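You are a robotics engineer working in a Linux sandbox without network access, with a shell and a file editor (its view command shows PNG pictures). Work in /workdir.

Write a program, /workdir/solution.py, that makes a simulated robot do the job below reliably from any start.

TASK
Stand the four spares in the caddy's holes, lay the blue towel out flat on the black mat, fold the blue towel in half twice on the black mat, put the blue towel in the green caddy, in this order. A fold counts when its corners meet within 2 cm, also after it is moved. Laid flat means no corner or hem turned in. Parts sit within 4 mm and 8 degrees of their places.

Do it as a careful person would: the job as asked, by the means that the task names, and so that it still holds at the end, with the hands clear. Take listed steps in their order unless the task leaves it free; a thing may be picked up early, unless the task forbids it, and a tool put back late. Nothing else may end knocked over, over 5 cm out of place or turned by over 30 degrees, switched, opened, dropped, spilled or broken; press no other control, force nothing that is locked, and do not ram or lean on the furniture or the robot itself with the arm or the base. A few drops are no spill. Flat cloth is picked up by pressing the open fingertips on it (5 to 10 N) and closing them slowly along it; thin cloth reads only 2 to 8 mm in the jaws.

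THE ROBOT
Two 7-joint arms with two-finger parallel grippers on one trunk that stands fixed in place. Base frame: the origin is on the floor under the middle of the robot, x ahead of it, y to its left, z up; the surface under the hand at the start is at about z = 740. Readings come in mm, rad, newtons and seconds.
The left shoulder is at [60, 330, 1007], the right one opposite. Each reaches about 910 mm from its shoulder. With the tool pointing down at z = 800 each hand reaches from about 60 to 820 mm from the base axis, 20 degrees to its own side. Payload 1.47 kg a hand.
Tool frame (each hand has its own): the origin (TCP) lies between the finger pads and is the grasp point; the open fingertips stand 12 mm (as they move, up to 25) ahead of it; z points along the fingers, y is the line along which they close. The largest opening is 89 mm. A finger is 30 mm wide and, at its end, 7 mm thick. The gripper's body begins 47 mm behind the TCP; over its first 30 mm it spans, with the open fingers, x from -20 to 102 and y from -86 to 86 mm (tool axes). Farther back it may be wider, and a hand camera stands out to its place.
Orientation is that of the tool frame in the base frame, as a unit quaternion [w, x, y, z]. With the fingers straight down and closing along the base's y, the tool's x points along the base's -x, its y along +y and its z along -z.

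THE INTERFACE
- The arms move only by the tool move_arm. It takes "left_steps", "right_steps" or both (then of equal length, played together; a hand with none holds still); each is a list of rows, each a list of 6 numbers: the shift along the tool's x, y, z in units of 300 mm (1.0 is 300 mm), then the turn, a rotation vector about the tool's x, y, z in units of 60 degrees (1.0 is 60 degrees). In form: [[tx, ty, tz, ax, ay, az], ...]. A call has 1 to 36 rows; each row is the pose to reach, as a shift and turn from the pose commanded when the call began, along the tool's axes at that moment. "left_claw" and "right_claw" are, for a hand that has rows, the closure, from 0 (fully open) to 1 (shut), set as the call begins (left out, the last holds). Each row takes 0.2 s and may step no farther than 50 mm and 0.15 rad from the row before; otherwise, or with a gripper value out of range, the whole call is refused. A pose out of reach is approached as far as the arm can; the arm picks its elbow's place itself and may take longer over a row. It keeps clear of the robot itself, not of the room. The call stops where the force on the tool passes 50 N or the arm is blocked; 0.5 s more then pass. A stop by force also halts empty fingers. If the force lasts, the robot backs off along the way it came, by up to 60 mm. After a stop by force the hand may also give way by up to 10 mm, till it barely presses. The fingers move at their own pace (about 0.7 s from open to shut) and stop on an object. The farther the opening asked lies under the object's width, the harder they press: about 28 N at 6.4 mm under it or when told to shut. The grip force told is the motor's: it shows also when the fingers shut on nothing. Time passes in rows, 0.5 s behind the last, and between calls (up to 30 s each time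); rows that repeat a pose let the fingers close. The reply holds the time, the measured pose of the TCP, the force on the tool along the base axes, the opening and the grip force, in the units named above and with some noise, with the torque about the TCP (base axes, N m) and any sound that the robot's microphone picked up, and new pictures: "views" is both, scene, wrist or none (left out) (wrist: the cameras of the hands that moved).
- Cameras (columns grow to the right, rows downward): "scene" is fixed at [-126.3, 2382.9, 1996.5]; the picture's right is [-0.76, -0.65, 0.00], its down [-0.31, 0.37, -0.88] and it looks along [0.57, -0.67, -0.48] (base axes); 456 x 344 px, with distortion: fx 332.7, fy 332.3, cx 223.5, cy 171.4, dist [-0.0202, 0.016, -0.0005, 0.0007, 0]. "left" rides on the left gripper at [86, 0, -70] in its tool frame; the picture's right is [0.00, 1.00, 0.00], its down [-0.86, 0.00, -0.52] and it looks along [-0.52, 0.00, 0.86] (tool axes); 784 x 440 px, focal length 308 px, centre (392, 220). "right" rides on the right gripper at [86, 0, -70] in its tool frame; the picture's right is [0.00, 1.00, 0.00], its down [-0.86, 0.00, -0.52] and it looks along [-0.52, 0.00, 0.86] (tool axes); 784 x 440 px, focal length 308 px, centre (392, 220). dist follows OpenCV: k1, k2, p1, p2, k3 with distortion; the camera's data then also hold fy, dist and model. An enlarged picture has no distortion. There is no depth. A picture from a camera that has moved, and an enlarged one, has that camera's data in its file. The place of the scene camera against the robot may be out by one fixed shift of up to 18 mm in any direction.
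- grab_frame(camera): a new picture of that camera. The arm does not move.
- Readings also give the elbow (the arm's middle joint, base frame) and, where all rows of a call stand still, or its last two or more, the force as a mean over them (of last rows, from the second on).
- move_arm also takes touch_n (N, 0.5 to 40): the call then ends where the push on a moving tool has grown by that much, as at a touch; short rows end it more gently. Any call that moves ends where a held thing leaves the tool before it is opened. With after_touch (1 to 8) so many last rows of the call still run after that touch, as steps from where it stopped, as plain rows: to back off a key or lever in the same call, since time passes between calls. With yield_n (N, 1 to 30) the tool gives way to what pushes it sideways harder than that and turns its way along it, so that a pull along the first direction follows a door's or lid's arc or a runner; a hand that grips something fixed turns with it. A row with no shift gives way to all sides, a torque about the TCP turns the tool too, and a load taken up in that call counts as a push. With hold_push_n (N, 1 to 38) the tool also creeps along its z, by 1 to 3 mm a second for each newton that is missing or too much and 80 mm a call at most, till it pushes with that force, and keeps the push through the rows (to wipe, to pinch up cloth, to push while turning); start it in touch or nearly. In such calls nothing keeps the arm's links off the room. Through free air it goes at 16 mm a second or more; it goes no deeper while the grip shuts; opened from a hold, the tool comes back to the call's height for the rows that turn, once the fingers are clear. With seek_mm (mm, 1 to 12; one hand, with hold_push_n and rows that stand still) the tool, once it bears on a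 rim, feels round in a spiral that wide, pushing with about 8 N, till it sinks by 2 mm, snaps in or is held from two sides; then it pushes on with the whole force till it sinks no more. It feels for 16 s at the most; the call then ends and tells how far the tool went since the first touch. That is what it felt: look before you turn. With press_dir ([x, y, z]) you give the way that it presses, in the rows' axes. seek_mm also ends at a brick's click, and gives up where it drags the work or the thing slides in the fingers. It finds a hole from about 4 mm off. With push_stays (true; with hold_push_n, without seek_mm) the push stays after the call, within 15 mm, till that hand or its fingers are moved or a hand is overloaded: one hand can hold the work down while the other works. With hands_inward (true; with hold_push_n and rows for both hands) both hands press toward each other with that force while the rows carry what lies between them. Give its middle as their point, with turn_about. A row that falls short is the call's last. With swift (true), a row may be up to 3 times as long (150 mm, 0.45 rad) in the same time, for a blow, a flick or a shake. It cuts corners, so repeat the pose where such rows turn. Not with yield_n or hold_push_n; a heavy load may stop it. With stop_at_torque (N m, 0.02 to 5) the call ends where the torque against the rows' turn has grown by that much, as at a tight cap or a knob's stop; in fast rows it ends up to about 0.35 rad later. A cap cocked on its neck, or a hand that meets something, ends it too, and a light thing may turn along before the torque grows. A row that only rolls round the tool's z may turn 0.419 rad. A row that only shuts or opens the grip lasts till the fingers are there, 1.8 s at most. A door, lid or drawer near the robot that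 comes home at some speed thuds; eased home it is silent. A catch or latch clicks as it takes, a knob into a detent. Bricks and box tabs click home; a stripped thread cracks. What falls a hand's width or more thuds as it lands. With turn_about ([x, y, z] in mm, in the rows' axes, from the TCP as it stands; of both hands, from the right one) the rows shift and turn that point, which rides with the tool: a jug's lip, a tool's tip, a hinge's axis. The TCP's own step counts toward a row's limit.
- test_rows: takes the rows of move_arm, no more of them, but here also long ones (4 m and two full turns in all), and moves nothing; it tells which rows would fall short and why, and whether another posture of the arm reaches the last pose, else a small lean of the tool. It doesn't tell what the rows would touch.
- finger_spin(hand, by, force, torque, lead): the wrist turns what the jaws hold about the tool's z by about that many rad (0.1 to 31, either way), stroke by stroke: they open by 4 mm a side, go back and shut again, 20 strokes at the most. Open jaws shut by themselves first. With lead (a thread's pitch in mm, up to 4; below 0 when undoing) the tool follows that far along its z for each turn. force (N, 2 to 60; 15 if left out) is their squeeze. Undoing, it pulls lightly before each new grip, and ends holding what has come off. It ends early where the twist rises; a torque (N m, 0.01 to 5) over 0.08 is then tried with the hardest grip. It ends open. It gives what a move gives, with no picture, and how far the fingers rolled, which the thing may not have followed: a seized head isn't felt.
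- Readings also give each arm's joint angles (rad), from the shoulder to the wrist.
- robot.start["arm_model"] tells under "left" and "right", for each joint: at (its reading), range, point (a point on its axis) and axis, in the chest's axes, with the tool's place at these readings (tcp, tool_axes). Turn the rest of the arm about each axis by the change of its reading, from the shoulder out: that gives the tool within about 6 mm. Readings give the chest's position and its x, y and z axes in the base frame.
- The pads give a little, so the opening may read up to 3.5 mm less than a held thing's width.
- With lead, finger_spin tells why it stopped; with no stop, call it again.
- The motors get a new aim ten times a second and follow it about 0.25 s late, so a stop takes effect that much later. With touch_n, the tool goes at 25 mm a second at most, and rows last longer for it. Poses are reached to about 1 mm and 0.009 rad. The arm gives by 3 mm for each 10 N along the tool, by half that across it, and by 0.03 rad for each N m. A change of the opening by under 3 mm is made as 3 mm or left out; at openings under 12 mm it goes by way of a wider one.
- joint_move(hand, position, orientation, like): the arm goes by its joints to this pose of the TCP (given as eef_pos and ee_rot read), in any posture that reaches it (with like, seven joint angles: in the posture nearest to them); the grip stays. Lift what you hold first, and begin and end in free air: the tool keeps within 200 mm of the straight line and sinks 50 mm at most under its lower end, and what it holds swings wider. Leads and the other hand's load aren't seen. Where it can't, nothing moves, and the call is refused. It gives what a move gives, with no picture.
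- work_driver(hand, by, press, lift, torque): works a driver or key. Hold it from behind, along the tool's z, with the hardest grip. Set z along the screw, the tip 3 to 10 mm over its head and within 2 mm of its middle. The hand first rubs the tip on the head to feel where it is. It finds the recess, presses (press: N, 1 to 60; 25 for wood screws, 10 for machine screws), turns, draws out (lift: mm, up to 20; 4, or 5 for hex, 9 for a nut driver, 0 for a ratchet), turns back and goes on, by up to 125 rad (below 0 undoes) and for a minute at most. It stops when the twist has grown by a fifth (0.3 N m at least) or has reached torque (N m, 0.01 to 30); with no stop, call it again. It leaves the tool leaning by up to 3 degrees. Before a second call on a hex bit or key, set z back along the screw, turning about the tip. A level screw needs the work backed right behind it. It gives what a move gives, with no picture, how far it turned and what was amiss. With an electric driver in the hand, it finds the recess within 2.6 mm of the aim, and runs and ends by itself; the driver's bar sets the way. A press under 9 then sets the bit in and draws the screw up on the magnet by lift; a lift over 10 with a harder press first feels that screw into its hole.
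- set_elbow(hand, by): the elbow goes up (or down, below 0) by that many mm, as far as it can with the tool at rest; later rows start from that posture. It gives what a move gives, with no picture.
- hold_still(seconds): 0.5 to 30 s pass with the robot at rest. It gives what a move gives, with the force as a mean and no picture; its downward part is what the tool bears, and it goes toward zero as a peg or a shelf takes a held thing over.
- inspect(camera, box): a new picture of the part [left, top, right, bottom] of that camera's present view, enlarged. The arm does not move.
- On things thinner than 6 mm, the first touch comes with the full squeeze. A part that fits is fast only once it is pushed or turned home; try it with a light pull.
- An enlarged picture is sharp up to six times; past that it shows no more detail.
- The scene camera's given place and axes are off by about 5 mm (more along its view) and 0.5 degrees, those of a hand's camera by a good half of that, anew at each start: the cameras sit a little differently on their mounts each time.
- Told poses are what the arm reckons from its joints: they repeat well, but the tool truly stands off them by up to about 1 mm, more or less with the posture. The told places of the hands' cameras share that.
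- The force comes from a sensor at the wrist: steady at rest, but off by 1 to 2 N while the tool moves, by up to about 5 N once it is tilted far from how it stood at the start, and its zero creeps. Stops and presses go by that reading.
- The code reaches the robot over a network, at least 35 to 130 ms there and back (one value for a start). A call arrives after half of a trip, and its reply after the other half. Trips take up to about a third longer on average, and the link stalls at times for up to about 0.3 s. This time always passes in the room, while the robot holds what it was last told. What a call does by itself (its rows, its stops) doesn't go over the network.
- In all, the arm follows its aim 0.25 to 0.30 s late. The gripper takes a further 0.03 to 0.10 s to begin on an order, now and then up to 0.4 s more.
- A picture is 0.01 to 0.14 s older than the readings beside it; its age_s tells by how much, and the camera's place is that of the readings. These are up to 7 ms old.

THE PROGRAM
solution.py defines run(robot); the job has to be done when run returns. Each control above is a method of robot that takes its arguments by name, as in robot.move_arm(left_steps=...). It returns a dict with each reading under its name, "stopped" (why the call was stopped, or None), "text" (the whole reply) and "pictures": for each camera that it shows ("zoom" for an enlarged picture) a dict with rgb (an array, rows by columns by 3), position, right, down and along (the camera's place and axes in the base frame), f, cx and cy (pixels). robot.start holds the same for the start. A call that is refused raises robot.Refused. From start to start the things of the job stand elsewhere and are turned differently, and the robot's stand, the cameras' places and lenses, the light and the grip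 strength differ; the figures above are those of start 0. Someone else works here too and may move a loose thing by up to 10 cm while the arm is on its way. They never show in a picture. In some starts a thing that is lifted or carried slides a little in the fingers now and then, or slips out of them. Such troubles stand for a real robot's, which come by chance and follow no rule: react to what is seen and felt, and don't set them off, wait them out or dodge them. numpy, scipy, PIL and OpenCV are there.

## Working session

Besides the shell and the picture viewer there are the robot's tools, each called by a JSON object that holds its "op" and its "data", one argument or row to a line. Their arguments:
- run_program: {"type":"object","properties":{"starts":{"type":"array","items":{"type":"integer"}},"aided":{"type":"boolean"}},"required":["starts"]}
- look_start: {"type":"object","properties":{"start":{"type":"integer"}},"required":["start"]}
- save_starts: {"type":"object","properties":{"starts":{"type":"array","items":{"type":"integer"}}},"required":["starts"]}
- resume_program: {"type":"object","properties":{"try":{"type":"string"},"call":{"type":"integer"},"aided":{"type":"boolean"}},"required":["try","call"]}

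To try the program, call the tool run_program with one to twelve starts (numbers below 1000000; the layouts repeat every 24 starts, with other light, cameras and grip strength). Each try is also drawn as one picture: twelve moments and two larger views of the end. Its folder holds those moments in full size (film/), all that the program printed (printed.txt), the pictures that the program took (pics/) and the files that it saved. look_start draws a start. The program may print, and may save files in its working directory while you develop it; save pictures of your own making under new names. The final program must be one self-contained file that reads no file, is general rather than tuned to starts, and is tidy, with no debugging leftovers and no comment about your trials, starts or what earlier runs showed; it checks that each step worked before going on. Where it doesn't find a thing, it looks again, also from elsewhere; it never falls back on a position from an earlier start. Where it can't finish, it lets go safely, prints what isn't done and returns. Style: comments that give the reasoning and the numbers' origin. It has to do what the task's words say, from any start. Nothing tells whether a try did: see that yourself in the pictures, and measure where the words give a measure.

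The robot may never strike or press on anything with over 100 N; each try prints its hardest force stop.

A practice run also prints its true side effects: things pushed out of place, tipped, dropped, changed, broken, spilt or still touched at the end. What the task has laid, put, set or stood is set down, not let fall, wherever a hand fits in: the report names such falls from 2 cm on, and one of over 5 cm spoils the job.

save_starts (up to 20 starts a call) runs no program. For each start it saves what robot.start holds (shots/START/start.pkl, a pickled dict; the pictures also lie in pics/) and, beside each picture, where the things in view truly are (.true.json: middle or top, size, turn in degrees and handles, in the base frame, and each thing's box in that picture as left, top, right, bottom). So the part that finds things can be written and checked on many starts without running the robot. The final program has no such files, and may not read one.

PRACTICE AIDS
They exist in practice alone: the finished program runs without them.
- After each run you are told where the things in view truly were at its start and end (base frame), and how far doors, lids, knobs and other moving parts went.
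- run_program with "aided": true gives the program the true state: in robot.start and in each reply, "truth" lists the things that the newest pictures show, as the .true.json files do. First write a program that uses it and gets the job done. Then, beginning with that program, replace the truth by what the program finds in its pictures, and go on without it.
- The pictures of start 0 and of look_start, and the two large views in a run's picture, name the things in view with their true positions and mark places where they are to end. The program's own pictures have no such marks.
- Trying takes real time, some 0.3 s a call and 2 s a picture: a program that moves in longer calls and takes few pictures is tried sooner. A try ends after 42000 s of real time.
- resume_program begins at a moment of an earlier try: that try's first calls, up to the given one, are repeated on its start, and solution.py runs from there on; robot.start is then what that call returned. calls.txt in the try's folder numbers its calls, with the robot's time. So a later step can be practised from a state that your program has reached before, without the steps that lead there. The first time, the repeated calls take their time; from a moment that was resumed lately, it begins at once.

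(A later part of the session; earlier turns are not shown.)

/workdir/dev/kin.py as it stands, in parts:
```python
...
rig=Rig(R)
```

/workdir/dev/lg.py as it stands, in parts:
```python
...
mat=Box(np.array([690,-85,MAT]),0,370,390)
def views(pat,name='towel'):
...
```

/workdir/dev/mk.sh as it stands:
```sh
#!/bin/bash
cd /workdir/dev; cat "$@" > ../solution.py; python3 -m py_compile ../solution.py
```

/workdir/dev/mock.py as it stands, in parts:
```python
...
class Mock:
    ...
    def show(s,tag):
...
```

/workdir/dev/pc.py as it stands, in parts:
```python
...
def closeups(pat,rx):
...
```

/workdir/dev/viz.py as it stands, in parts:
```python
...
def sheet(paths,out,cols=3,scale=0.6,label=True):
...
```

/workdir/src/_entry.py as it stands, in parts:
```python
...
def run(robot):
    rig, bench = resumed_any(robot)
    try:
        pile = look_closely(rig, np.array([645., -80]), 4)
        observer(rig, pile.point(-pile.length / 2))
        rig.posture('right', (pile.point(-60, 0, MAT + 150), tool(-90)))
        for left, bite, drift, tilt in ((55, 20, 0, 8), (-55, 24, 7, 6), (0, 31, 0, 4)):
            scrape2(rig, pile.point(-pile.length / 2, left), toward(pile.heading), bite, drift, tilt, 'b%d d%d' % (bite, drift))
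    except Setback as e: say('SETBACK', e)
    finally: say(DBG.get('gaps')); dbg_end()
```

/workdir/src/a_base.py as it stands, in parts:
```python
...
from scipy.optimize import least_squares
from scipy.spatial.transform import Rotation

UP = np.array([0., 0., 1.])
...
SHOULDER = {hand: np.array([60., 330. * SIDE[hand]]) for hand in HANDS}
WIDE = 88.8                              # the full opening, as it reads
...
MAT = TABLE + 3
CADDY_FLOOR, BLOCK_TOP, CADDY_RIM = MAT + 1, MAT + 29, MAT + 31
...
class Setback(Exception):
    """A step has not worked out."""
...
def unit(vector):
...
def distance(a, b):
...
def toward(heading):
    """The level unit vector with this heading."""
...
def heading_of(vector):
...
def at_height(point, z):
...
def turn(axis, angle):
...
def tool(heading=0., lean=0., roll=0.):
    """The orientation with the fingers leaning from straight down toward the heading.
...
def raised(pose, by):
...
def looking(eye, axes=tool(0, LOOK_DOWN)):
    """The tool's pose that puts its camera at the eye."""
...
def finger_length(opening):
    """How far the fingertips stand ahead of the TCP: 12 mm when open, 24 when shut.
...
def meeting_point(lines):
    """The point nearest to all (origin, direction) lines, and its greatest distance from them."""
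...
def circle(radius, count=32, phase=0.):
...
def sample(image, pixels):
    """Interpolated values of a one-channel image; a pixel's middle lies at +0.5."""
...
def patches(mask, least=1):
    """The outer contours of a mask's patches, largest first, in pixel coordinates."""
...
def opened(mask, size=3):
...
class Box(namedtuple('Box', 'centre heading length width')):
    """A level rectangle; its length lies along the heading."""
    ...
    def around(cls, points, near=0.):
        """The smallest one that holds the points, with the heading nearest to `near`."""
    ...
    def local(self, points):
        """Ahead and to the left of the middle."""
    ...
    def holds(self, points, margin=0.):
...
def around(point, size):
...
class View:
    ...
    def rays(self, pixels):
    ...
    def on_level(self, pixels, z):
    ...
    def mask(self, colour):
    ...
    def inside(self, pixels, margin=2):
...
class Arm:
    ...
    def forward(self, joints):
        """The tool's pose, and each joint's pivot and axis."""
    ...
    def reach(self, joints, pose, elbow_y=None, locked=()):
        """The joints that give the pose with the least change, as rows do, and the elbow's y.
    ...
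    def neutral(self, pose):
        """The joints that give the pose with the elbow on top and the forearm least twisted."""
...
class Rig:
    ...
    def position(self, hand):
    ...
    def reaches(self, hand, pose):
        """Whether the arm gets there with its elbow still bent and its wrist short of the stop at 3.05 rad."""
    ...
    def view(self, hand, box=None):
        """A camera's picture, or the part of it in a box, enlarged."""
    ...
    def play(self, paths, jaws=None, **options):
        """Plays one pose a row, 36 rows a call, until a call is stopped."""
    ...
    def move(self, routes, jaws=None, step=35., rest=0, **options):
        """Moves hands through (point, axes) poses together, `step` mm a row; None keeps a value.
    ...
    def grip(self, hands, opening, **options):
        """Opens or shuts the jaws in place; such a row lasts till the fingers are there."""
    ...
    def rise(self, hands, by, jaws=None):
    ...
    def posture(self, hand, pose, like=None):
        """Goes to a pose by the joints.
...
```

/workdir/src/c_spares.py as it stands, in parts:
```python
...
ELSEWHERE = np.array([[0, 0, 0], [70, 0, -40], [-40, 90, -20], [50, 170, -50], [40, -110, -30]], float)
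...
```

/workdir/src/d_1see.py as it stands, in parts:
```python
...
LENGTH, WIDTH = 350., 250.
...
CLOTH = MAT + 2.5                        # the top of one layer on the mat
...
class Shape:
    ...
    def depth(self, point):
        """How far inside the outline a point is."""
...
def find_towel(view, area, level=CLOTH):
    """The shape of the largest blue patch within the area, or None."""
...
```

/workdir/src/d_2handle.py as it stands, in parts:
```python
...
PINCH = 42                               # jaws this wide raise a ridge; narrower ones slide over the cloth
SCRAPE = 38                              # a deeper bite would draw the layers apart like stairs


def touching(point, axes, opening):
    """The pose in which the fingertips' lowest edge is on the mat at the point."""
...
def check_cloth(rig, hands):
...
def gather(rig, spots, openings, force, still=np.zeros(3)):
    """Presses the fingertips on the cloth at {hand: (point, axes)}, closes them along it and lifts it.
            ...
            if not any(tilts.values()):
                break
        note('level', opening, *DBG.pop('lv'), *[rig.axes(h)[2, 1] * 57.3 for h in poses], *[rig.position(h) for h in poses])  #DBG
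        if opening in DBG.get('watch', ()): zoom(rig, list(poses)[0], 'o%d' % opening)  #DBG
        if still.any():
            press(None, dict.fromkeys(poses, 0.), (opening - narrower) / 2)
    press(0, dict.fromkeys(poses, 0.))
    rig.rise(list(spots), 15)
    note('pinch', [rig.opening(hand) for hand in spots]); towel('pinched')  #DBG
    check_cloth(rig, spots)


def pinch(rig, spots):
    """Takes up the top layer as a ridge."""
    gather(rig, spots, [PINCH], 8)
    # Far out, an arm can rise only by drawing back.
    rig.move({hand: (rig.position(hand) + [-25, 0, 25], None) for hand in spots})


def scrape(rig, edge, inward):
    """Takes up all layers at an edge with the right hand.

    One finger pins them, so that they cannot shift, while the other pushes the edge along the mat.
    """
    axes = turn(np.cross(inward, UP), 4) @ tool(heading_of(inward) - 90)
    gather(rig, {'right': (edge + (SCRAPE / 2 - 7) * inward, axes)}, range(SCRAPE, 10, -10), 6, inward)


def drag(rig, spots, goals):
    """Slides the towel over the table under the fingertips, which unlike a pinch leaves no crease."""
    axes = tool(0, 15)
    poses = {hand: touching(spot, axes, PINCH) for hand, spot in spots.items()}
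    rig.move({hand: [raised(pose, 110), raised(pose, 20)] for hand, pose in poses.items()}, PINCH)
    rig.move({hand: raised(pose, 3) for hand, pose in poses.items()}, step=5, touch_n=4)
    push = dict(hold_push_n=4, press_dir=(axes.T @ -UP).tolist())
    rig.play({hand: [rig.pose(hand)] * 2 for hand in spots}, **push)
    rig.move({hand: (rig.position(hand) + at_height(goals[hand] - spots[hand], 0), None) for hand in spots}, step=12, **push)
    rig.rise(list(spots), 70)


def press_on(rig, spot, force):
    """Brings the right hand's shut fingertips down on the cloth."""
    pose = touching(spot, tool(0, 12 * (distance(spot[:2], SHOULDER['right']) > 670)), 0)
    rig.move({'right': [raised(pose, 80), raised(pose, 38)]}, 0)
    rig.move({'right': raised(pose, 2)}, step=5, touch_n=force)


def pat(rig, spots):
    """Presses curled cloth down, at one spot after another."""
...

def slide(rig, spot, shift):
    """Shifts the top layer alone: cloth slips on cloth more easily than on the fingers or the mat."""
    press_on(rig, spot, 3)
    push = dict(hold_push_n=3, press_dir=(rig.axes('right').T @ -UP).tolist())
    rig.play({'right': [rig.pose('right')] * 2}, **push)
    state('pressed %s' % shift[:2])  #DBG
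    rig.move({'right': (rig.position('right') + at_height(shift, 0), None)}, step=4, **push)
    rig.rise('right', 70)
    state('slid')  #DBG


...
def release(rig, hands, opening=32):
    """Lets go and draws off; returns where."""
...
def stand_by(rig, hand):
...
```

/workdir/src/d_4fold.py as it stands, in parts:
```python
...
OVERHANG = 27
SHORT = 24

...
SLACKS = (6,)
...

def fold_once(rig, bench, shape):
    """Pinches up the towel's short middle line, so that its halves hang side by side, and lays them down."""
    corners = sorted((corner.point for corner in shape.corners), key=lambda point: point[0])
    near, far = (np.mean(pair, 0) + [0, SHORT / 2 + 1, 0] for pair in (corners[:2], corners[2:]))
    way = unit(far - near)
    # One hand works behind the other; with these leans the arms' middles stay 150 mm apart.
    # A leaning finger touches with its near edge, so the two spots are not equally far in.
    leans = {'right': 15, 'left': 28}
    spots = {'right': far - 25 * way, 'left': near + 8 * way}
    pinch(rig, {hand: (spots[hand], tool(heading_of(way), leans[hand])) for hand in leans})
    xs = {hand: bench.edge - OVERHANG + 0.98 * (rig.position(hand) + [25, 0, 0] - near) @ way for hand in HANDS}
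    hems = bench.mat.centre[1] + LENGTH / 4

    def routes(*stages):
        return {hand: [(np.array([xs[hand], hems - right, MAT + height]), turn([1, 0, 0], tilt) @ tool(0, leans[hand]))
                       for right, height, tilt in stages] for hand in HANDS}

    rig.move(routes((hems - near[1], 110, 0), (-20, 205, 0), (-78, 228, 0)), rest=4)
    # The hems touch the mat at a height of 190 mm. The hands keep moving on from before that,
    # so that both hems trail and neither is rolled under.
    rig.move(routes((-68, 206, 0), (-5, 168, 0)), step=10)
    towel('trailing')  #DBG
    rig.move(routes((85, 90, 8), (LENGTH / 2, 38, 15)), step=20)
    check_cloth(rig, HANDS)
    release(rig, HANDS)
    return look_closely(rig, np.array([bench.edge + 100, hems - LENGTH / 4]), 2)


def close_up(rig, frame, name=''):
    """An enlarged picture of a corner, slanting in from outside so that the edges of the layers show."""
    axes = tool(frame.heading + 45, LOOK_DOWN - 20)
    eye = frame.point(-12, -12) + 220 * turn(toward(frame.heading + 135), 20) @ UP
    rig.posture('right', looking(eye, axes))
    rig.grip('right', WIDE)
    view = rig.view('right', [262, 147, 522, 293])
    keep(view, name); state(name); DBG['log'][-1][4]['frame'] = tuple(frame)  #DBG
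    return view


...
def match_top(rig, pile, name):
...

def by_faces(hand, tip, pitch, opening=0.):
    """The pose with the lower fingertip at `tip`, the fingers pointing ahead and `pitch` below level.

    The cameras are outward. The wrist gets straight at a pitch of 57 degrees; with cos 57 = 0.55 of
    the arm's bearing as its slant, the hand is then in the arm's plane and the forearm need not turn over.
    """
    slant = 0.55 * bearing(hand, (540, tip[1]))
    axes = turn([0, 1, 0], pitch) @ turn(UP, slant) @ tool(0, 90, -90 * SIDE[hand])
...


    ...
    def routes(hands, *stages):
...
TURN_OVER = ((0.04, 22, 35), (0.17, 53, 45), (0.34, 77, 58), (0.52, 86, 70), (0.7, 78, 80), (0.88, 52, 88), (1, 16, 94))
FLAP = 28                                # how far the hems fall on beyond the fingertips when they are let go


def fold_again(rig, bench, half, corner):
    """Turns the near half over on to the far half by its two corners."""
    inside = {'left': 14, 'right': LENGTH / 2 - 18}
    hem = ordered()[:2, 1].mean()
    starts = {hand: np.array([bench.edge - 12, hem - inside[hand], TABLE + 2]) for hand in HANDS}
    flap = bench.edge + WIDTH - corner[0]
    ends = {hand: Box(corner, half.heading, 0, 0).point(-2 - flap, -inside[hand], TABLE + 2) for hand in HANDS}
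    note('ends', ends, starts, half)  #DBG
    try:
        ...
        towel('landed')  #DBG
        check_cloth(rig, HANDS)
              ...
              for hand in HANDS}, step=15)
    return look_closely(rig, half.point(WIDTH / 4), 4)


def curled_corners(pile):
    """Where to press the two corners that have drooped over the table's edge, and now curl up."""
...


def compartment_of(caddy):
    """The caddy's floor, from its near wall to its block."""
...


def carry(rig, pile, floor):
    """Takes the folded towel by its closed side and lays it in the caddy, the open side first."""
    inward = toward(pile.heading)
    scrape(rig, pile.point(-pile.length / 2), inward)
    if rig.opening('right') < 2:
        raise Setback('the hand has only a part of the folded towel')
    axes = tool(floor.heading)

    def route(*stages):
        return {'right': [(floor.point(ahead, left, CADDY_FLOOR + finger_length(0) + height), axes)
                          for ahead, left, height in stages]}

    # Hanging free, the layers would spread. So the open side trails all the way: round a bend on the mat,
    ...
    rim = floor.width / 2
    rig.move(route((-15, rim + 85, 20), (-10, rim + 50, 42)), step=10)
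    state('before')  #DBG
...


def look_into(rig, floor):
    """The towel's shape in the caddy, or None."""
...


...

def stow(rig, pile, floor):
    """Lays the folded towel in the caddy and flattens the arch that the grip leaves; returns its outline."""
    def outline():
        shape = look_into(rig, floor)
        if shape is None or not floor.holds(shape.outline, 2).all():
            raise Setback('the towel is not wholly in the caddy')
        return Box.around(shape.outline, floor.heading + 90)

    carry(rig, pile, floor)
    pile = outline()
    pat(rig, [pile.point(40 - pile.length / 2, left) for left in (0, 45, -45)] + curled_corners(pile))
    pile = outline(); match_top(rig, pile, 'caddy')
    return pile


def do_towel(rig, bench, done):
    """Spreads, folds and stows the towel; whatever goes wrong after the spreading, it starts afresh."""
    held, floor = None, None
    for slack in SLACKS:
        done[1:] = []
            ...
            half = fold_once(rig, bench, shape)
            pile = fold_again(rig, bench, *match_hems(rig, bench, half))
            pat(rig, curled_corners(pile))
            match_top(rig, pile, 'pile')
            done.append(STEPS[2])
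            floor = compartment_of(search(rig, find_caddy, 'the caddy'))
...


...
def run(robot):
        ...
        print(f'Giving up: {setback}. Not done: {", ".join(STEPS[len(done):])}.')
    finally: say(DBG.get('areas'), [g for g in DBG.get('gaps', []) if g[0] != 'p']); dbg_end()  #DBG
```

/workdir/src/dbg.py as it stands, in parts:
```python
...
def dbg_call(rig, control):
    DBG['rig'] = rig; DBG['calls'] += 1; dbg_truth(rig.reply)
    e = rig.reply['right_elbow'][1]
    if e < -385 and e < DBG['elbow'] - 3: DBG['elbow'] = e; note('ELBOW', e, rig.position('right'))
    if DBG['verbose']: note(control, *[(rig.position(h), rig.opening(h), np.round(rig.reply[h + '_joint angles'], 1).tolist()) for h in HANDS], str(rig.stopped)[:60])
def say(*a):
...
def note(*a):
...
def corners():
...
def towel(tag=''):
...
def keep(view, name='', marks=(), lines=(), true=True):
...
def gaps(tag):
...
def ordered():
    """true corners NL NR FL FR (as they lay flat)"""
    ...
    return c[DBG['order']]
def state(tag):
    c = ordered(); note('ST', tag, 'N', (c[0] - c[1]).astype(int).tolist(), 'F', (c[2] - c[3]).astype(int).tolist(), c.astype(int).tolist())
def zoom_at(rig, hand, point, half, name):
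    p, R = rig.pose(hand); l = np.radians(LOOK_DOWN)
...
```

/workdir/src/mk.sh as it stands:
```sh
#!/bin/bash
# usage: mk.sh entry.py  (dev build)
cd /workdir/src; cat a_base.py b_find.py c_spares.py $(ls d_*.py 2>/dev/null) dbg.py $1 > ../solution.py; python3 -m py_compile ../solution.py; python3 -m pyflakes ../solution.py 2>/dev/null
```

```bash
cd /workdir/runs/098_start51; ls | grep -v top; grep -v "move_arm$\|joint_move$\|grab_frame$\|inspect$" calls.txt | head; grep -n "SETBACK\|probe\|seek\|first touch\|place\|seated" notes.txt | cut -c1-200 | head -50; grep -rn "5400" /workdir --include=*.txt --include=*.md --include=*.py -l | head
```

```text
calls.txt
film
film.png
log.pkl
notes.txt
pics
printed.txt
solution.py
3:22 #16 place tube spanner [ 607.9 -122.1  743. ] 0.0 False 0.0 [608.0, -121.0, 778.0]
5:31 #22 SETBACK a move was stopped (stopped in row 4 (right hand): the held thing left the tool; the commanded pose is now the measured one)
6:44 #32 place tube spanner [ 625.9 -168.3  743. ] 0.0 False 0.0 [626.0, -167.0, 778.0]
8:52 #37 SETBACK a move was stopped (stopped in row 3 (right hand): the held thing left the tool; the commanded pose is now the measured one)
9:65 #47 place grease pot [675.4 -17.4 743. ] -5.1 False 0.2 [676.0, -16.0, 770.0]
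11:72 #52 SETBACK a move was stopped (stopped in row 3 (right hand): the held thing left the tool; the commanded pose is now the measured one)
12:86 #62 place grease pot [679.6 -17.2 743. ] 39.8 False 0.1 [680.0, -15.0, 770.0]
14:91 #65 SETBACK the grease pot is not between the fingers
15:105 #75 place plug carton [ 742.6 -154.   743. ] 3.8 False 0.8 [743.0, -152.0, 780.0]
17:112 #80 SETBACK a move was stopped (stopped in row 3 (right hand): the held thing left the tool; the commanded pose is now the measured one)
18:127 #90 place plug carton [ 742.7 -155.9  743. ] 5.8 False 0.8 [743.0, -154.0, 780.0]
20:141 #100 probe plug carton (0, 0) [ 0.1  0.1 -6.4] False
21:143 #101 first touch plug carton [  0.7   0.1 -26.9] 24.0
22:147 #105 seated plug carton (array([ -0.1,  -0.7, -29. ]), 0.2481674516438448)
23:154 #109 place oil phial [ 717.1 -228.3  743. ] 105.0 False 0.5 [718.0, -226.0, 785.0]
25:168 #119 probe oil phial (0, 0) [ 0.2 -0.  -6.7] False
26:170 #120 first touch oil phial [  0.3   0.2 -28.3] 31.7
27:173 #124 seated oil phial (array([  0.2,   0. , -29. ]), 0.5314205927342647)
28:179 #128 place tube spanner [ 629.3 -167.9  743. ] 0.0 False 0.0 [629.0, -167.0, 778.0]
31:197 #139 probe tube spanner (0, 0) [ 0.1 -0.2 -3.4] True
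32:200 #141 probe tube spanner (-1.2, 0.5) [-1.5  0.4 -6.2] False
33:202 #142 first touch tube spanner [ -1.5   0.8 -27.7] 21.1
34:206 #146 seated tube spanner (array([ -1.,   1., -29.]), 0.0)
35:213 #150 place grease pot [691.2  58.9 743. ] 5.0 False 0.2 [691.0, 61.0, 770.0]
37:230 #160 probe grease pot (0, 0) [ 0.2 -0.  -6.1] False
38:232 #161 first touch grease pot [  0.3   0.4 -10.5] 40.8
39:250 #162 seek [ -3.6   1.5 -28.5] 
40:254 #166 seated grease pot (array([ -3.6,   0.4, -29. ]), 0.7856972555178641)
/workdir/runs/098_start56/notes.txt
/workdir/runs/057_start2/notes.txt
/workdir/runs/057_start6/notes.txt
/workdir/runs/093_start41/notes.txt
/workdir/runs/093_start44/notes.txt
/workdir/runs/057_start9/notes.txt
```

```bash
cd /workdir; cp -r src src_bak2; cd src; cat >> d_1see.py <<'E'


def thin_lines(image, within):
    """How much each pixel stands out as part of a thin light line, in units of the picture's grain."""
    x, y = np.meshgrid(*[np.arange(-14, 15)] * 2)
    answers = []
    for way in circle(1, 24)[:12]:
        along, across = (x * way[0] + y * way[1]) / 6, (y * way[0] - x * way[1]) / 1.5
        kernel = (1 - across ** 2) * np.exp(-(along ** 2 + across ** 2) / 2)
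        answers.append(cv2.filter2D(image, -1, (kernel - kernel.mean()) / kernel.clip(0).sum()))
    # With little grain, the 0.002 keeps the broad sheen on a wrinkle from counting.
    return np.max(answers, 0) / np.hypot(1.5 * np.median(np.abs(answers[0][within])), 0.002)


def trace_layers(view, rays):
    """Where each ray, a row of points that starts on the top layer, leaves that layer, and where the towel.

    Seen aslant, the edge of a layer is a pale line, or in the shade a dark one. The top layer's
    edge is the smooth path over all rays that keeps to such lines and has no other inside it.
    """
    cloth = np.zeros(view.grey.shape, np.uint8)
    cv2.fillPoly(cloth, [np.int32(patch) for patch in patches(opened(view.mask('towel')), 2000)], 1)
    within = cv2.erode(cloth, np.ones((9, 9)), borderValue=0) > 0
    if not within.any():
        raise Setback('the towel is no longer where it was')
    light = np.log(view.rgb + 10)
    lines = np.maximum(thin_lines(light[..., 0] - light[..., 2], within), thin_lines(-light[..., 1:].mean(2), within))
    lines = cv2.dilate(np.float32((lines / 3 - 1).clip(0, 1) * within), np.ones((3, 3)))      # from 3 to 6 times the grain
    DBG['lines'] = lines  #DBG
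    pixels, rows = view.pixels(rays), np.arange(len(rays))
    on = np.logical_and.accumulate((sample(cloth, pixels) > 0.5) | ~view.inside(pixels), 1)
    rim, line = on.sum(1) - 1, sample(lines, pixels)
    passed = np.maximum.accumulate(np.pad(line, ((0, 0), (4, 0)))[:, :-4], 1)
    line[rows, rim] = 0.8
    costs = 1 - line + 0.6 * passed + 2 * ~on
    steps, total, back = np.arange(-3, 4), costs[0], []
    for cost in costs[1:]:
        options = np.array([np.roll(total, step) + 0.02 * abs(step) for step in steps])
        back.append(steps[options.argmin(0)])
        total = options.min(0) + cost
    path = [total.argmin()]
    for step in back[::-1]:
        path.append((path[-1] - step[path[-1]]) % len(total))
    return rays[rows, path[::-1]], rays[rows, rim]


def tips_in(view, frame):
    """The top layer's corner and the outline's corners, as seen on the frame's level.

    The frame stands on the corner of the rectangle round the towel, which lies behind it and to its right.
    """
    fan = np.array([toward(frame.heading + angle) for angle in np.arange(-5, 95, 0.5)])
    top, rim = trace_layers(view, frame.point(-62, -62, frame.centre[2]) + fan[:, None] * np.arange(10, 115, 0.5)[:, None])
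    outward = toward(frame.heading + 45)
    # A curled corner is blunt; its point is about over the middle of the blunt part.
    out = top @ outward
    middle = top[out > out.max() - 3].mean(0)
    peaks = find_peaks(rim @ outward, prominence=1.2, distance=8)[0]
    return middle + (out.max() + 1 - middle @ outward) * outward, list(rim[peaks] + 0.5 * outward)


def locate_tips(views, frame):
    """The top layer's corner, and those of the others that show. Their heights come from two views."""
    def locate(tip, partners):
        for partner in partners:
            point, miss = meeting_point([(view.eye, unit(seen - view.eye)) for view, seen in zip(views, (tip, partner))])
            if miss < 2 and MAT - 4 < point[2] < MAT + 32:
                yield miss, point

    def best(tip, partners):
        return min(locate(tip, partners), key=lambda found: found[0], default=(0, tip))[1]

    (top, rim), (top_again, rim_again) = (tips_in(view, frame) for view in views)
    return best(top, [top_again]), [best(tip, rim_again) for tip in rim if distance(tip, top) > 3]
E
sed -i 's/^from scipy.spatial.transform import Rotation/from scipy.signal import find_peaks\nfrom scipy.spatial.transform import Rotation/' a_base.py
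cd ../dev; cat > p3.py <<'E'
from pc import *
ims=[];E=[]
for n,v,fr,C in list(closeups(sys.argv[1],sys.argv[2])):
    k=2 if 'far' in n else 1; lev=MAT+(6 if k==2 else 10); fr=fr._replace(centre=at_height(fr.centre,lev))
    c,rim=tips_in(v,fr)
    T=v.on_level(v.pixels(C),lev); t=T[k]; e=fr.local(c)-fr.local(t); E.append(e)
    er=[np.linalg.norm(T-r,axis=1).min() for r in rim]
    o=np.ascontiguousarray((v.rgb[...,::-1]*0.7+DBG['lines'][...,None]*120).clip(0,255).astype(np.uint8))
    for p in v.pixels(rim) if rim else []: cv2.circle(o,tuple(map(int,p)),8,(0,255,0),1)
    cv2.circle(o,tuple(map(int,v.pixels(c))),6,(0,255,255),1); cv2.circle(o,tuple(map(int,v.pixels(t))),3,(0,0,255),-1)
    cv2.putText(o,n,(90,140),0,0.7,(0,255,255))
    if max([np.linalg.norm(e)]+er)>float(sys.argv[3]) or not rim: ims+=[cv2.resize(o[:,72:712],None,fx=.75,fy=.75,interpolation=cv2.INTER_AREA)]; print(n,e,np.array(er))
print(len(E),np.median(E,0))
if ims: sheet(ims[:20],4)
E
python3 p3.py 098 'far|pile' 3; cat kin.py | head -60
```

```text
48/14 far0 [ 2.3 -2.4] [0.8 7.1 7.7]
48/16 far1 [ 1.8 -0.6] [ 1.5 10.1  7.1]
48/17 far2 [ 0.9 -0.3] [24.2  9.4  7.2]
48/18 far3 [-0.7 -0.5] [21.2  5.4]
48/21 pile0 [-24.3  -2.6] [15.3  8.5 17.8]
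49/14 far0 [0.3 3.8] [0.4]
49/18 far3 [ 1.9 -3.6] [1.1]
49/19 far3 [ 2.4 -2.5] [1.1]
52/30 pile0 [ -2.3 -11.1] [ 0.8 31.6]
59/27 pile0 [4.4 7.9] [1.3]
59/28 pile1 [7.8 5.1] [1.]
68 [ 0.5 -0.4]
from lg import *
exec(open('../src/d_4fold.py').read())
class R: start=dict(arm_model=ARM); 
R.start['chest position']=ARM['chest']
rig=Rig(R)
```

View /tmp/a.png

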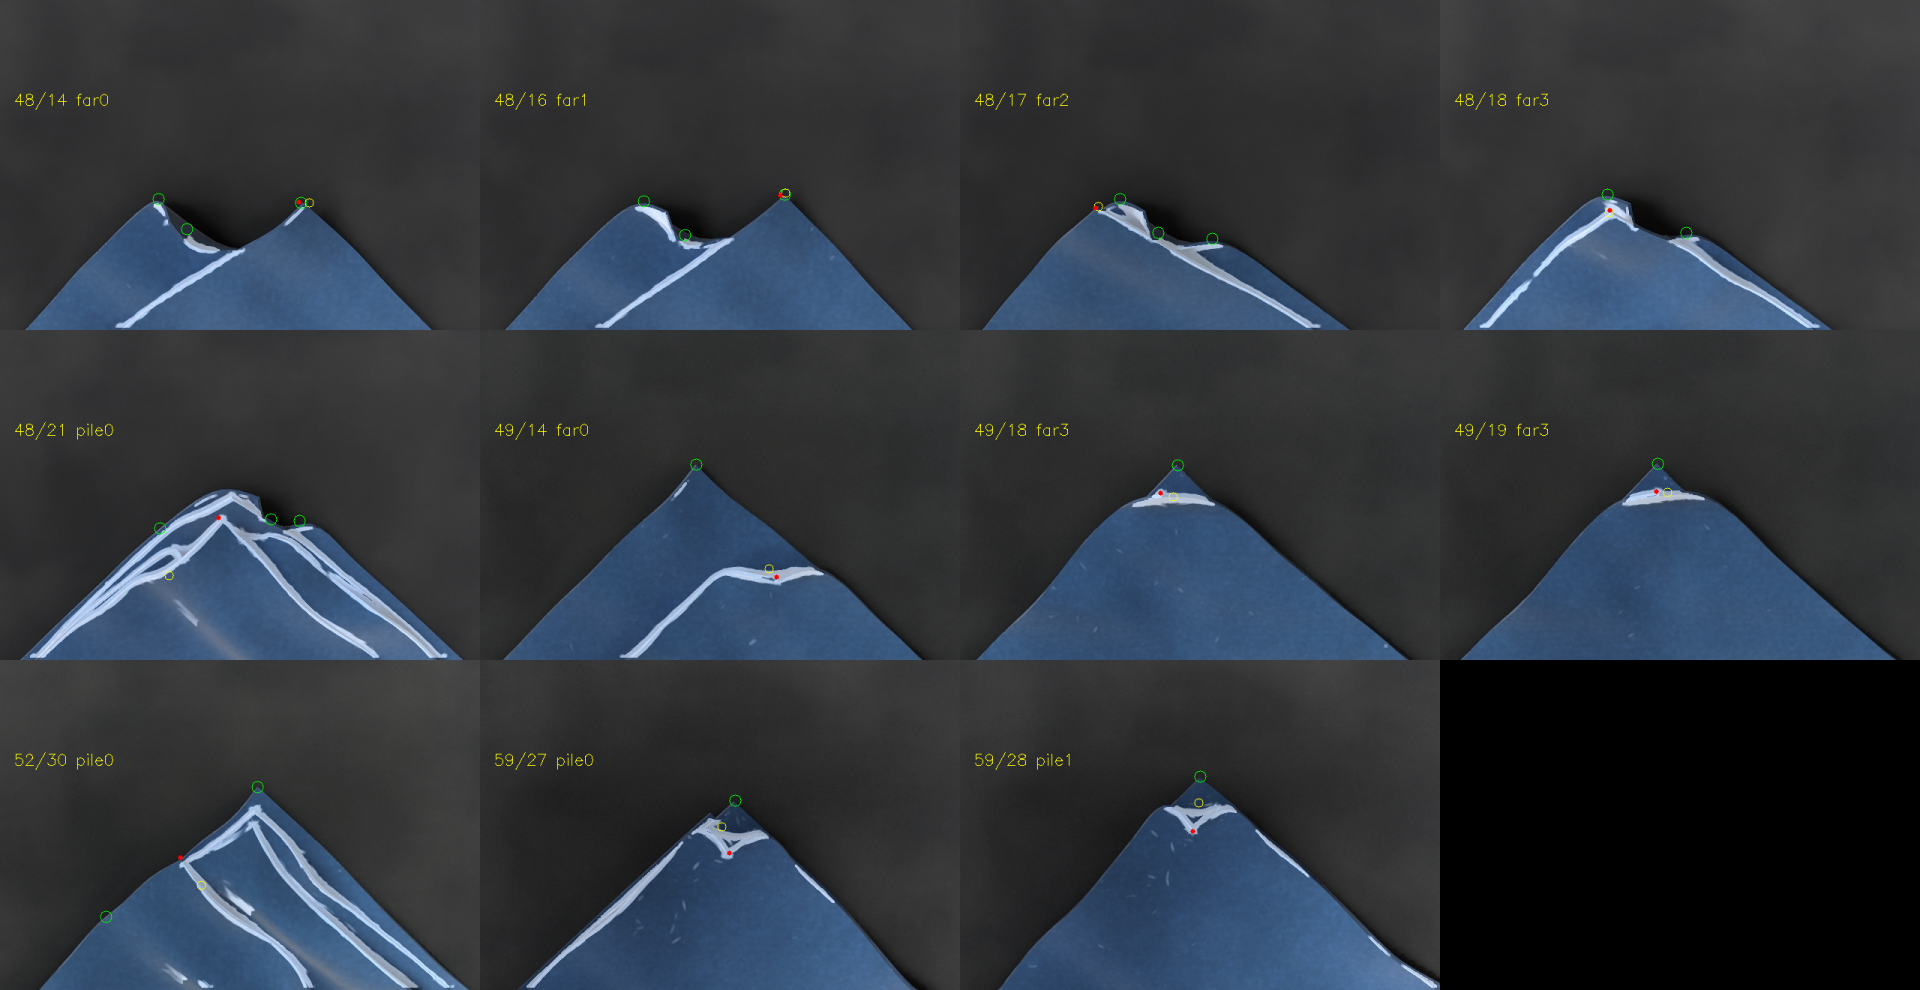

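```bash
cd /workdir/src; python3 - <<'E'
s=open('d_1see.py').read()
s=s.replace("""    on = np.logical_and.accumulate((sample(cloth, pixels) > 0.5) | ~view.inside(pixels), 1)
    rim, line = on.sum(1) - 1, sample(lines, pixels)
""","""    on = np.logical_or.accumulate(((sample(cloth, pixels) > 0) & view.inside(pixels))[:, ::-1], 1)[:, ::-1]
    rim, line = (on.sum(1) - 1).clip(0), sample(lines, pixels)
""").replace("patches(opened(view.mask('towel')), 2000)","patches(opened(view.mask('blue')), 2000)")
open('d_1see.py','w').write(s)
E
cd ../dev; python3 p3.py 098 'far|pile' 3; cat > k24.py <<'E'
from kin import *
arm=rig.arms['right']
for name,c,h in (('far',(712,10),0),('far+',(730,25),5),('near',(525,10),0),('caddy',(560,-345),90),('caddy2',(555,-350),100)):
    fr=Box(at_height(c,MAT),h,0,0)
    for lean in (20,):
        for slant in (10,33):
            pose=looking(fr.point(-22,-22,MAT+200)+200*np.tan(np.radians(slant))*toward(h+45),tool(h+45,lean))
            j=arm.neutral(pose); print(name,lean,slant,pose[0],rig.reaches('right',pose),j.round(2).tolist(),arm.forward(j)[2][3],arm.forward(j)[2][4])
for left in (-22,-50):
  for tilt in (0,-12):
    pose=(np.array([653,-405+left,782.]),turn([1,0,0],tilt)@tool(0)); j=arm.neutral(pose); j,e=arm.reach(j,pose,-350); print(left,tilt,j,arm.forward(j)[0],arm.forward(j)[2][3:])
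for c,h in (((712,10),45),((725,20),45),((560,-345),135),((560,-345),-45)):
    for lean in (0,12):
        pose=raised(touching(np.array(c),tool(h,lean),0),0); print(c,h,lean,rig.reaches('right',pose),rig.reaches('right',raised(pose,80)),arm.neutral(pose))
E
python3 k24.py
```

```text
48/14 far0 [ 2.3 -2.5] [1.1 4.3 8.2]
48/16 far1 [ 2.  -0.5] [1.1 7.1]
48/17 far2 [ 1.  -0.1] [7.2]
48/18 far3 [-0.4 -0.7] [22.7  5.5]
48/21 pile0 [ 0.5 -1.1] [15.3  1.8]
49/14 far0 [0.2 4.2] [0.4]
49/18 far3 [ 2.1 -3.8] [0.8]
49/19 far3 [ 2.2 -2.3] [0.8]
59/27 pile0 [5.5 6.6] [1.2]
59/28 pile1 [7.8 5.1] [1.]
68 [ 0.7 -0.3]
far 20 10 [674.7 -27.3 847.8] True [0.44, 0.65, 0.0, 1.6, 0.22, 0.58, -0.51] [ 257.9 -238.1 1209.7] [ 544.7 -104.8 1057. ]
far 20 33 [741.6  39.6 847.8] True [0.47, 1.02, 0.0, 0.95, 0.14, 0.85, -0.39] [ 306.8 -204.  1116.1] [ 614.8  -46.6 1055.6]
far+ 20 10 [696.1 -15.4 847.8] True [0.43, 0.74, 0.0, 1.44, 0.24, 0.66, -0.61] [ 274.3 -232.3 1189.2] [ 570.8  -96.9 1058.4]
far+ 20 33 [756.9  57.1 847.8] False [0.47, 1.27, 0.0, 0.48, 0.15, 1.07, -0.45] [ 323.2 -195.5 1042.8] [ 635.7  -35.7 1056.1]
near 20 10 [487.7 -27.3 847.8] True [0.62, 0.18, 0.0, 2.32, 0.2, 0.29, -0.35] [ 145.9 -269.3 1285.6] [ 362.2 -116.1 1055.2]
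near 20 33 [554.6  39.6 847.8] True [0.64, 0.44, 0.0, 1.95, 0.13, 0.41, -0.26] [ 198.  -228.4 1250.5] [ 432.5  -55.4 1054.5]
caddy 20 10 [ 597.3 -382.3  847.8] True [-0.18, 0.58, 0.0, 1.56, 0.2, 1.29, -2.62] [ 261.8 -366.5 1223. ] [ 586.4 -425.  1102.2]
caddy 20 33 [ 530.4 -315.4  847.8] True [-0.07, 0.35, 0.0, 1.93, 0.25, 1.14, -2.56] [ 208.3 -340.5 1265.1] [ 518.3 -362.3 1101.5]
caddy2 20 10 [ 598.2 -380.2  847.8] True [-0.16, 0.61, 0.0, 1.51, 0.15, 1.34, -2.75] [ 268.3 -363.  1217.3] [ 596.6 -414.8 1103.7]
caddy2 20 33 [ 520.7 -326.   847.8] True [-0.07, 0.34, 0.0, 1.93, 0.19, 1.18, -2.7] [ 207.7 -340.9 1265.4] [ 518.4 -363.7 1103.2]
-22 0 [-0.1  0.7 -0.1  1.7  0.1  0.8 -0.2] [ 653.  -427.   782.1] [[ 281.  -351.2 1205.5]
 [ 578.7 -410.5 1028.8]
 [ 578.7 -410.5 1028.8]
 [ 653.  -427.   931.9]]
-22 -12 [-0.1  0.7 -0.   1.7 -0.3  0.8  0.1] [ 653. -427.  782.] [[ 279.1 -350.7 1207.7]
 [ 577.3 -382.8 1024.9]
 [ 577.3 -382.8 1024.9]
 [ 653.  -395.9  928.6]]
-50 0 [-0.   0.7 -0.2  1.6  0.2  0.8 -0.3] [ 653. -455.  782.] [[ 285.3 -350.6 1200.7]
 [ 580.6 -431.9 1028.8]
 [ 580.6 -431.9 1028.8]
 [ 653.  -455.   931.8]]
-50 -12 [-0.1  0.7 -0.1  1.7 -0.2  0.8  0. ] [ 653.  -455.   782.1] [[ 281.2 -351.  1205.3]
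 [ 576.9 -404.3 1023.5]
 [ 576.9 -404.3 1023.5]
 [ 653.  -423.9  928.6]]
(712, 10) 45 0 False False [ 0.5  1.3  0.   0.6  0.   1.3 -0.3]
(712, 10) 45 12 True True [ 0.5  1.1  0.   1.   0.1  0.9 -0.4]
(725, 20) 45 0 False False [ 0.5  1.3  0.   0.5  0.   1.3 -0.3]
(725, 20) 45 12 True True [ 0.5  1.2  0.   0.8  0.1  1.  -0.4]
(560, -345) 135 0 True True [-0.   0.4  0.   2.1  0.   0.6 -2.4]
(560, -345) 135 12 True True [-0.1  0.5  0.   2.   0.2  0.8 -2.6]
(560, -345) -45 0 True True [-0.   0.4  0.   2.1  0.   0.6  0.8]
(560, -345) -45 12 True True [-0.   0.4  0.   2.2 -0.4  0.4  1.1]
```

```bash
cd /workdir/src; python3 - <<'E'
import re
s=open('d_2handle.py').read()
s=s.replace("SCRAPE = 38                              # a deeper bite would draw the layers apart like stairs\n","")
a=s.index("def scrape("); b=s.index("def drag(")
s=s[:a]+'''def scrape(rig, edge, inward, bite):
    """Takes up all layers at an edge with the right hand.

    One finger pins them, `bite` from the edge, while the other runs along the mat and turns the edge up.
    """
    opening = bite + 8
    axes = turn(np.cross(inward, UP), 8) @ tool(heading_of(inward) - 90)      # four layers are 5 mm thick
    gather(rig, {'right': (edge + (bite - opening / 2) * inward, axes)}, np.linspace(opening, 0, 5)[:-1], 6, inward)


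'''+s[b:]
a=s.index("def press_on("); b=s.index("def slide(")
s=s[:a]+'''def press_on(rig, spot, force, heading=0.):
    """Brings the right hand's shut fingertips down on the cloth."""
    pose = touching(spot, tool(heading, 12 * (distance(spot[:2], SHOULDER['right']) > 650)), 0)
    rig.move({'right': [raised(pose, 80), raised(pose, 38)]}, 0)
    rig.move({'right': raised(pose, 2)}, step=5, touch_n=force)


def iron(rig, tip, heading):
    """Strokes a curled corner outward, just clear of the flat cloth, and presses it down."""
    press_on(rig, tip - 36 * toward(heading), 3, heading)
    start = rig.position('right') + 4 * UP
    rig.move({'right': [(start, None), (start + 32 * toward(heading), None)]}, step=4, touch_n=8)
    state('stroked')  #DBG
    rig.play({'right': [rig.pose('right')] * 6}, hold_push_n=10, press_dir=(rig.axes('right').T @ -UP).tolist())
    state('ironing')  #DBG
    rig.rise('right', 70)
    state('ironed')  #DBG


'''+s[b:]
s=s.replace("""    note('pinch', [rig.opening(hand) for hand in spots]); towel('pinched')  #DBG
    check_cloth(rig, spots)
""","""    note('pinch', [rig.opening(hand) for hand in spots]); towel('pinched')  #DBG
""").replace("""    gather(rig, spots, [PINCH], 8)
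""","""    gather(rig, spots, [PINCH], 8)
    check_cloth(rig, spots)
""")
open('d_2handle.py','w').write(s)

s=open('d_4fold.py').read()
a=s.index("SHORT = 24"); b=s.index("def fold_once(")
s=s[:a]+'''# No fold lands to better than 10 mm or so. The upper half is laid short, so that the corners of
# both halves show, and is then slid into place.
SHORT = 36
CURL = 10                                # a corner this much higher than it should lie is ironed
LIMITS = (99,)


def look_closely(rig, point, layers):
    """The shape of the folded towel on the mat."""
    stand_by(rig, 'left')
    for offset in ELSEWHERE / 2:
        rig.posture('right', looking(at_height(point, MAT + 300) - [40, 0, 0] + offset))
        rig.grip('right', WIDE)
        shape = find_towel(rig.view('right'), around(point, 420), MAT + 2.5 * layers)
        if shape is not None:
            keep(shape.view, 'close'); towel(); note('box', Box.around(shape.outline)); gaps('fold%d' % (layers // 2))  #DBG
            return shape
    raise Setback('the towel is not to be seen')


def close_ups(rig, frame):
    """Two enlarged pictures of the frame's corner, slanting in from outside so that the layers' edges show."""
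    views = []
    for beyond, row in ((85, 260), (24, 166)):        # from 170 mm up that is 27 and 8 degrees aslant
        pose = looking(frame.point(z=MAT + 170) + beyond * toward(frame.heading + 45), tool(frame.heading + 45, 20))
        if not views:
            rig.posture('right', raised(pose, 10))
        rig.move({'right': pose}, WIDE, rest=2)
        views.append(rig.view('right', [232, row, 552, row + 180]))
        keep(views[-1], DBG.get('stage', '') + ' %d' % beyond); DBG['log'][-1][4]['frame'] = tuple(frame)  #DBG
    return views


def open_corner(box, layers):
    """The frame on the corner where the towel's own corners lie: ahead and to the left."""
    return Box(box.point(box.length / 2, box.width / 2, MAT + 2 * layers), box.heading, 0, 0)


def find_tips(rig, frame):
    top, others = locate_tips(close_ups(rig, frame), frame)
    state('tips %s %s' % (DBG.get('stage'), np.round([top] + others, 1).tolist()))  #DBG
    return top, others


def find_hems(rig, bench, half):
    """The y of the upper hem and of the towel's outline, where they go over the table's edge."""
    frame = open_corner(half, 2)
    frame = frame._replace(centre=frame.point(bench.edge + 35 - frame.centre[0], 0, CLOTH))
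    rays = np.array([[frame.point(ahead, left, CLOTH) for left in np.arange(-65, 20, 0.5)] for ahead in np.arange(-32, 10, 0.7)])
    hems = np.mean([trace_layers(view, rays) for view in close_ups(rig, frame)], 0)[:, :20, 1].mean(1)
    state('hems %s' % hems.round(1).tolist())  #DBG
    return hems


'''+s[b:]
s=s.replace("np.mean(pair, 0) + [0, SHORT / 2 + 1, 0]","np.mean(pair, 0) + [0, SHORT / 2, 0]").replace("'left': near + 8 * way}","'left': near + 8 * way + [0, 3, 0]}")
s=s.replace("(-20, 205, 0), (-78, 228, 0))","(-20, 208, 0), (-78, 232, 0))").replace("routes((-68, 206, 0), (-5, 168, 0))","routes((-68, 211, 0), (-5, 168, 0))")
a=s.index("def close_up(rig"); b=s.index("def by_faces(")
s=s[:a]+'''def slide_corner(rig, frame, tip, goal):
    """Slides the top layer's corner to the goal, unless it is within 5 mm; returns whether it did."""
    shift = at_height(goal - tip, 0)
    if np.linalg.norm(shift) < 5:
        return False
    slide(rig, frame._replace(centre=tip).point(-22, -16), shift + 2 * unit(shift))      # it springs back by 2 mm
    return True


def match_hems(rig, bench, half):
    """Slides the upper half on to the lower; returns their far corner, and the y of their hems at the table's edge."""
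    DBG['stage'] = 'far'  #DBG
    frame = open_corner(half, 2)
    for again in (True, False):
        top, others = find_tips(rig, frame)
        if not others:
            raise Setback('the corner of the lower half does not show')
        bottom = max(others, key=lambda tip: tip @ toward(frame.heading + 65))
        curled = [tip for tip in (bottom, top) if again and tip[2] > CLOTH + CURL]
        if not curled:
            break
        for tip in curled:
            iron(rig, tip, frame.heading + 45)
    # Cloth can only be pulled: so toward the robot at its near end, and away from it at its far end.
    back = min(bottom[0] - top[0], 0) - 3
    for _ in range(3):
        DBG['stage'] = 'near'  #DBG
        upper, outline = find_hems(rig, bench, half)
        DBG['stage'] = 'far'  #DBG
        if outline - upper < 7 and not back:
            return (top + bottom) / 2, (upper + outline) / 2
        slide(rig, np.array([bench.edge + 45, upper - 16, 0]), np.array([back, outline - upper - 1, 0]))
        back = 0
        for again in (True, True, False):
            top = find_tips(rig, frame)[0]
            if not (again and slide_corner(rig, frame, top, bottom)):
                break
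    raise Setback('the halves would not match')


def square_up(rig, pile, hidden=None):
    """Irons the top corner and slides it over the others; returns the greatest distance between corners that show.

    `hidden` is where the lowest corner is known to be, in case it is covered.
    """
    frame, irons = open_corner(pile, 4), 1
    for again in (True, True, True, False):
        top, others = find_tips(rig, frame)
        # What shows of the others is their outermost corner, so the top one stays a little inside that.
        goals = sorted((tip - 3 * toward(frame.heading + 45) for tip in others), key=lambda tip: tip @ toward(frame.heading + 45))[-1:]
        goal = np.mean(goals + [hidden] * (hidden is not None) or [top], 0)
        if again and irons and top[2] > CLOTH + 3 + CURL:
            irons -= 1
            iron(rig, top, frame.heading + 45)
        elif not (again and slide_corner(rig, frame, top, goal)):
            break
    gap = max(distance(*pair) for pair in combinations([top, *others, at_height(goal, CLOTH)], 2))
    gaps('%s(%d)' % (DBG.get('stage'), gap))  #DBG
    return gap


'''+s[b:]
s=s.replace("def fold_again(rig, bench, half, corner):","def fold_again(rig, bench, half, corner, hem):").replace("    hem = ordered()[:2, 1].mean()\n","").replace("point(-2 - flap,","point(-4 - flap,")
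s=s.replace("    return look_closely(rig, np.array([bench.edge + 100, hems - LENGTH / 4]), 2)","    return Box.around(look_closely(rig, np.array([bench.edge + 100, hems - LENGTH / 4]), 2).outline)")
s=s.replace("    return look_closely(rig, half.point(WIDTH / 4), 4)","    return Box.around(look_closely(rig, half.point(WIDTH / 4), 4).outline)")
s=s.replace("FLAP = 28                                # how far the hems fall on beyond the fingertips when they are let go\n","")
a=s.index("def curled_corners("); b=s.index("def compartment_of(")
s=s[:a]+s[b:]
s=s.replace('''    inward = toward(pile.heading)
    scrape(rig, pile.point(-pile.length / 2), inward)
    if rig.opening('right') < 2:
        raise Setback('the hand has only a part of the folded towel')
    axes = tool(floor.heading)

    def route(*stages):
        return {'right': [(floor.point(ahead, left, CADDY_FLOOR + finger_length(0) + height), axes)
                          for ahead, left, height in stages]}
''','''    # A deep bite arches the layers up instead, and that draws the top one back.
    for bite in (20, 25, 31):
        shape = look_closely(rig, pile.centre, 4)
        pile = Box.around(shape.outline)
        side = pile.point(-pile.length / 2)
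        scrape(rig, side - shape.depth(side) * toward(pile.heading), toward(pile.heading), bite)
        state('scraped %d %.1f' % (bite, rig.opening('right')))  #DBG
        if rig.opening('right') > 2.6:
            break
        release(rig, ['right'])
    else:
        raise Setback('the folded towel could not be gripped')

    def route(*stages):
        return {'right': [raised(touching(floor.point(ahead, left), tool(floor.heading) @ turn([-1, 0, 0], tilt), 0), height)
                          for ahead, left, height, tilt in stages]}
''')
a=s.index("    rig.move(route((-15, rim + 85"); b=s.index("def look_into(")
s=s[:a]+'''    rig.move(route((-15, rim + 85, 21, 0), (-10, rim + 50, 43, 0), (-5, rim - 15, 43, 0)), step=10)
    state('on rim')  #DBG
    # At the end the hand tilts, to keep its body off the wall behind the caddy.
    rig.move(route((0, rim - 50, 29, 5), (5, 40 - rim, 10, 12)), step=10)
    state('laid')  #DBG
    check_cloth(rig, ['right'])
    release(rig, ['right'], 26)


'''+s[b:]
a=s.index("def stow("); b=s.index("def do_towel(")
s=s[:a]+'''def stow(rig, pile, floor):
    """Lays the folded towel in the caddy; returns the rectangle round it."""
    carry(rig, pile, floor)
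    shape = look_into(rig, floor)
    if shape is None or not floor.holds(shape.outline, 2).all():
        raise Setback('the towel is not wholly in the caddy')
    return Box.around(shape.outline, floor.heading + 90)


def check_gap(gap, limit):
    if gap > limit:
        raise Setback(f'the corners lie {gap:.0f} mm apart')


'''+s[b:]
s=s.replace("for slack in SLACKS:","for limit in LIMITS:")
s=s.replace('''            pile = fold_again(rig, bench, *match_hems(rig, bench, half))
            pat(rig, curled_corners(pile))
            match_top(rig, pile, 'pile')
''','''            corner, hem = match_hems(rig, bench, half)
            half = Box.around(look_closely(rig, half.centre, 2).outline)
            pile = fold_again(rig, bench, half, corner, hem)
            DBG['stage'] = 'pile'  #DBG
            check_gap(square_up(rig, pile, corner - [4, 0, 0]), limit)
''').replace('''            stow(rig, pile, floor)
''','''            DBG['stage'] = 'caddy'  #DBG
            check_gap(square_up(rig, stow(rig, pile, floor)), limit)
            look_into(rig, floor)  #DBG
''').replace("[g for g in DBG.get('gaps', []) if g[0] != 'p']","DBG.get('gaps')")
open('d_4fold.py','w').write(s)

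s=open('dbg.py').read()
s=s.replace("def state(tag):\n","def state(tag):\n    if corners() is None: return note('ST', tag)\n")
s=s.replace("    e = rig.reply['right_elbow'][1]\n","    e = rig.reply['right_elbow'][1]\n    if rig.stopped and 'touch' not in rig.stopped and 'push' not in rig.stopped: note('STOP', rig.stopped[:150], rig.position('right'), rig.position('left'))\n")
open('dbg.py','w').write(s)
E
./mk.sh none.py; cd ../dev; python3 - <<'E'
from kin import *
print(touching(np.array([650,-454]),tool(0)@turn([-1,0,0],12),0))
E
```

```text
(array([ 650. , -449. ,  766.7]), array([[ 1. ,  0. ,  0. ],
       [ 0. , -1. , -0.2],
       [ 0. ,  0.2, -1. ]]))
```

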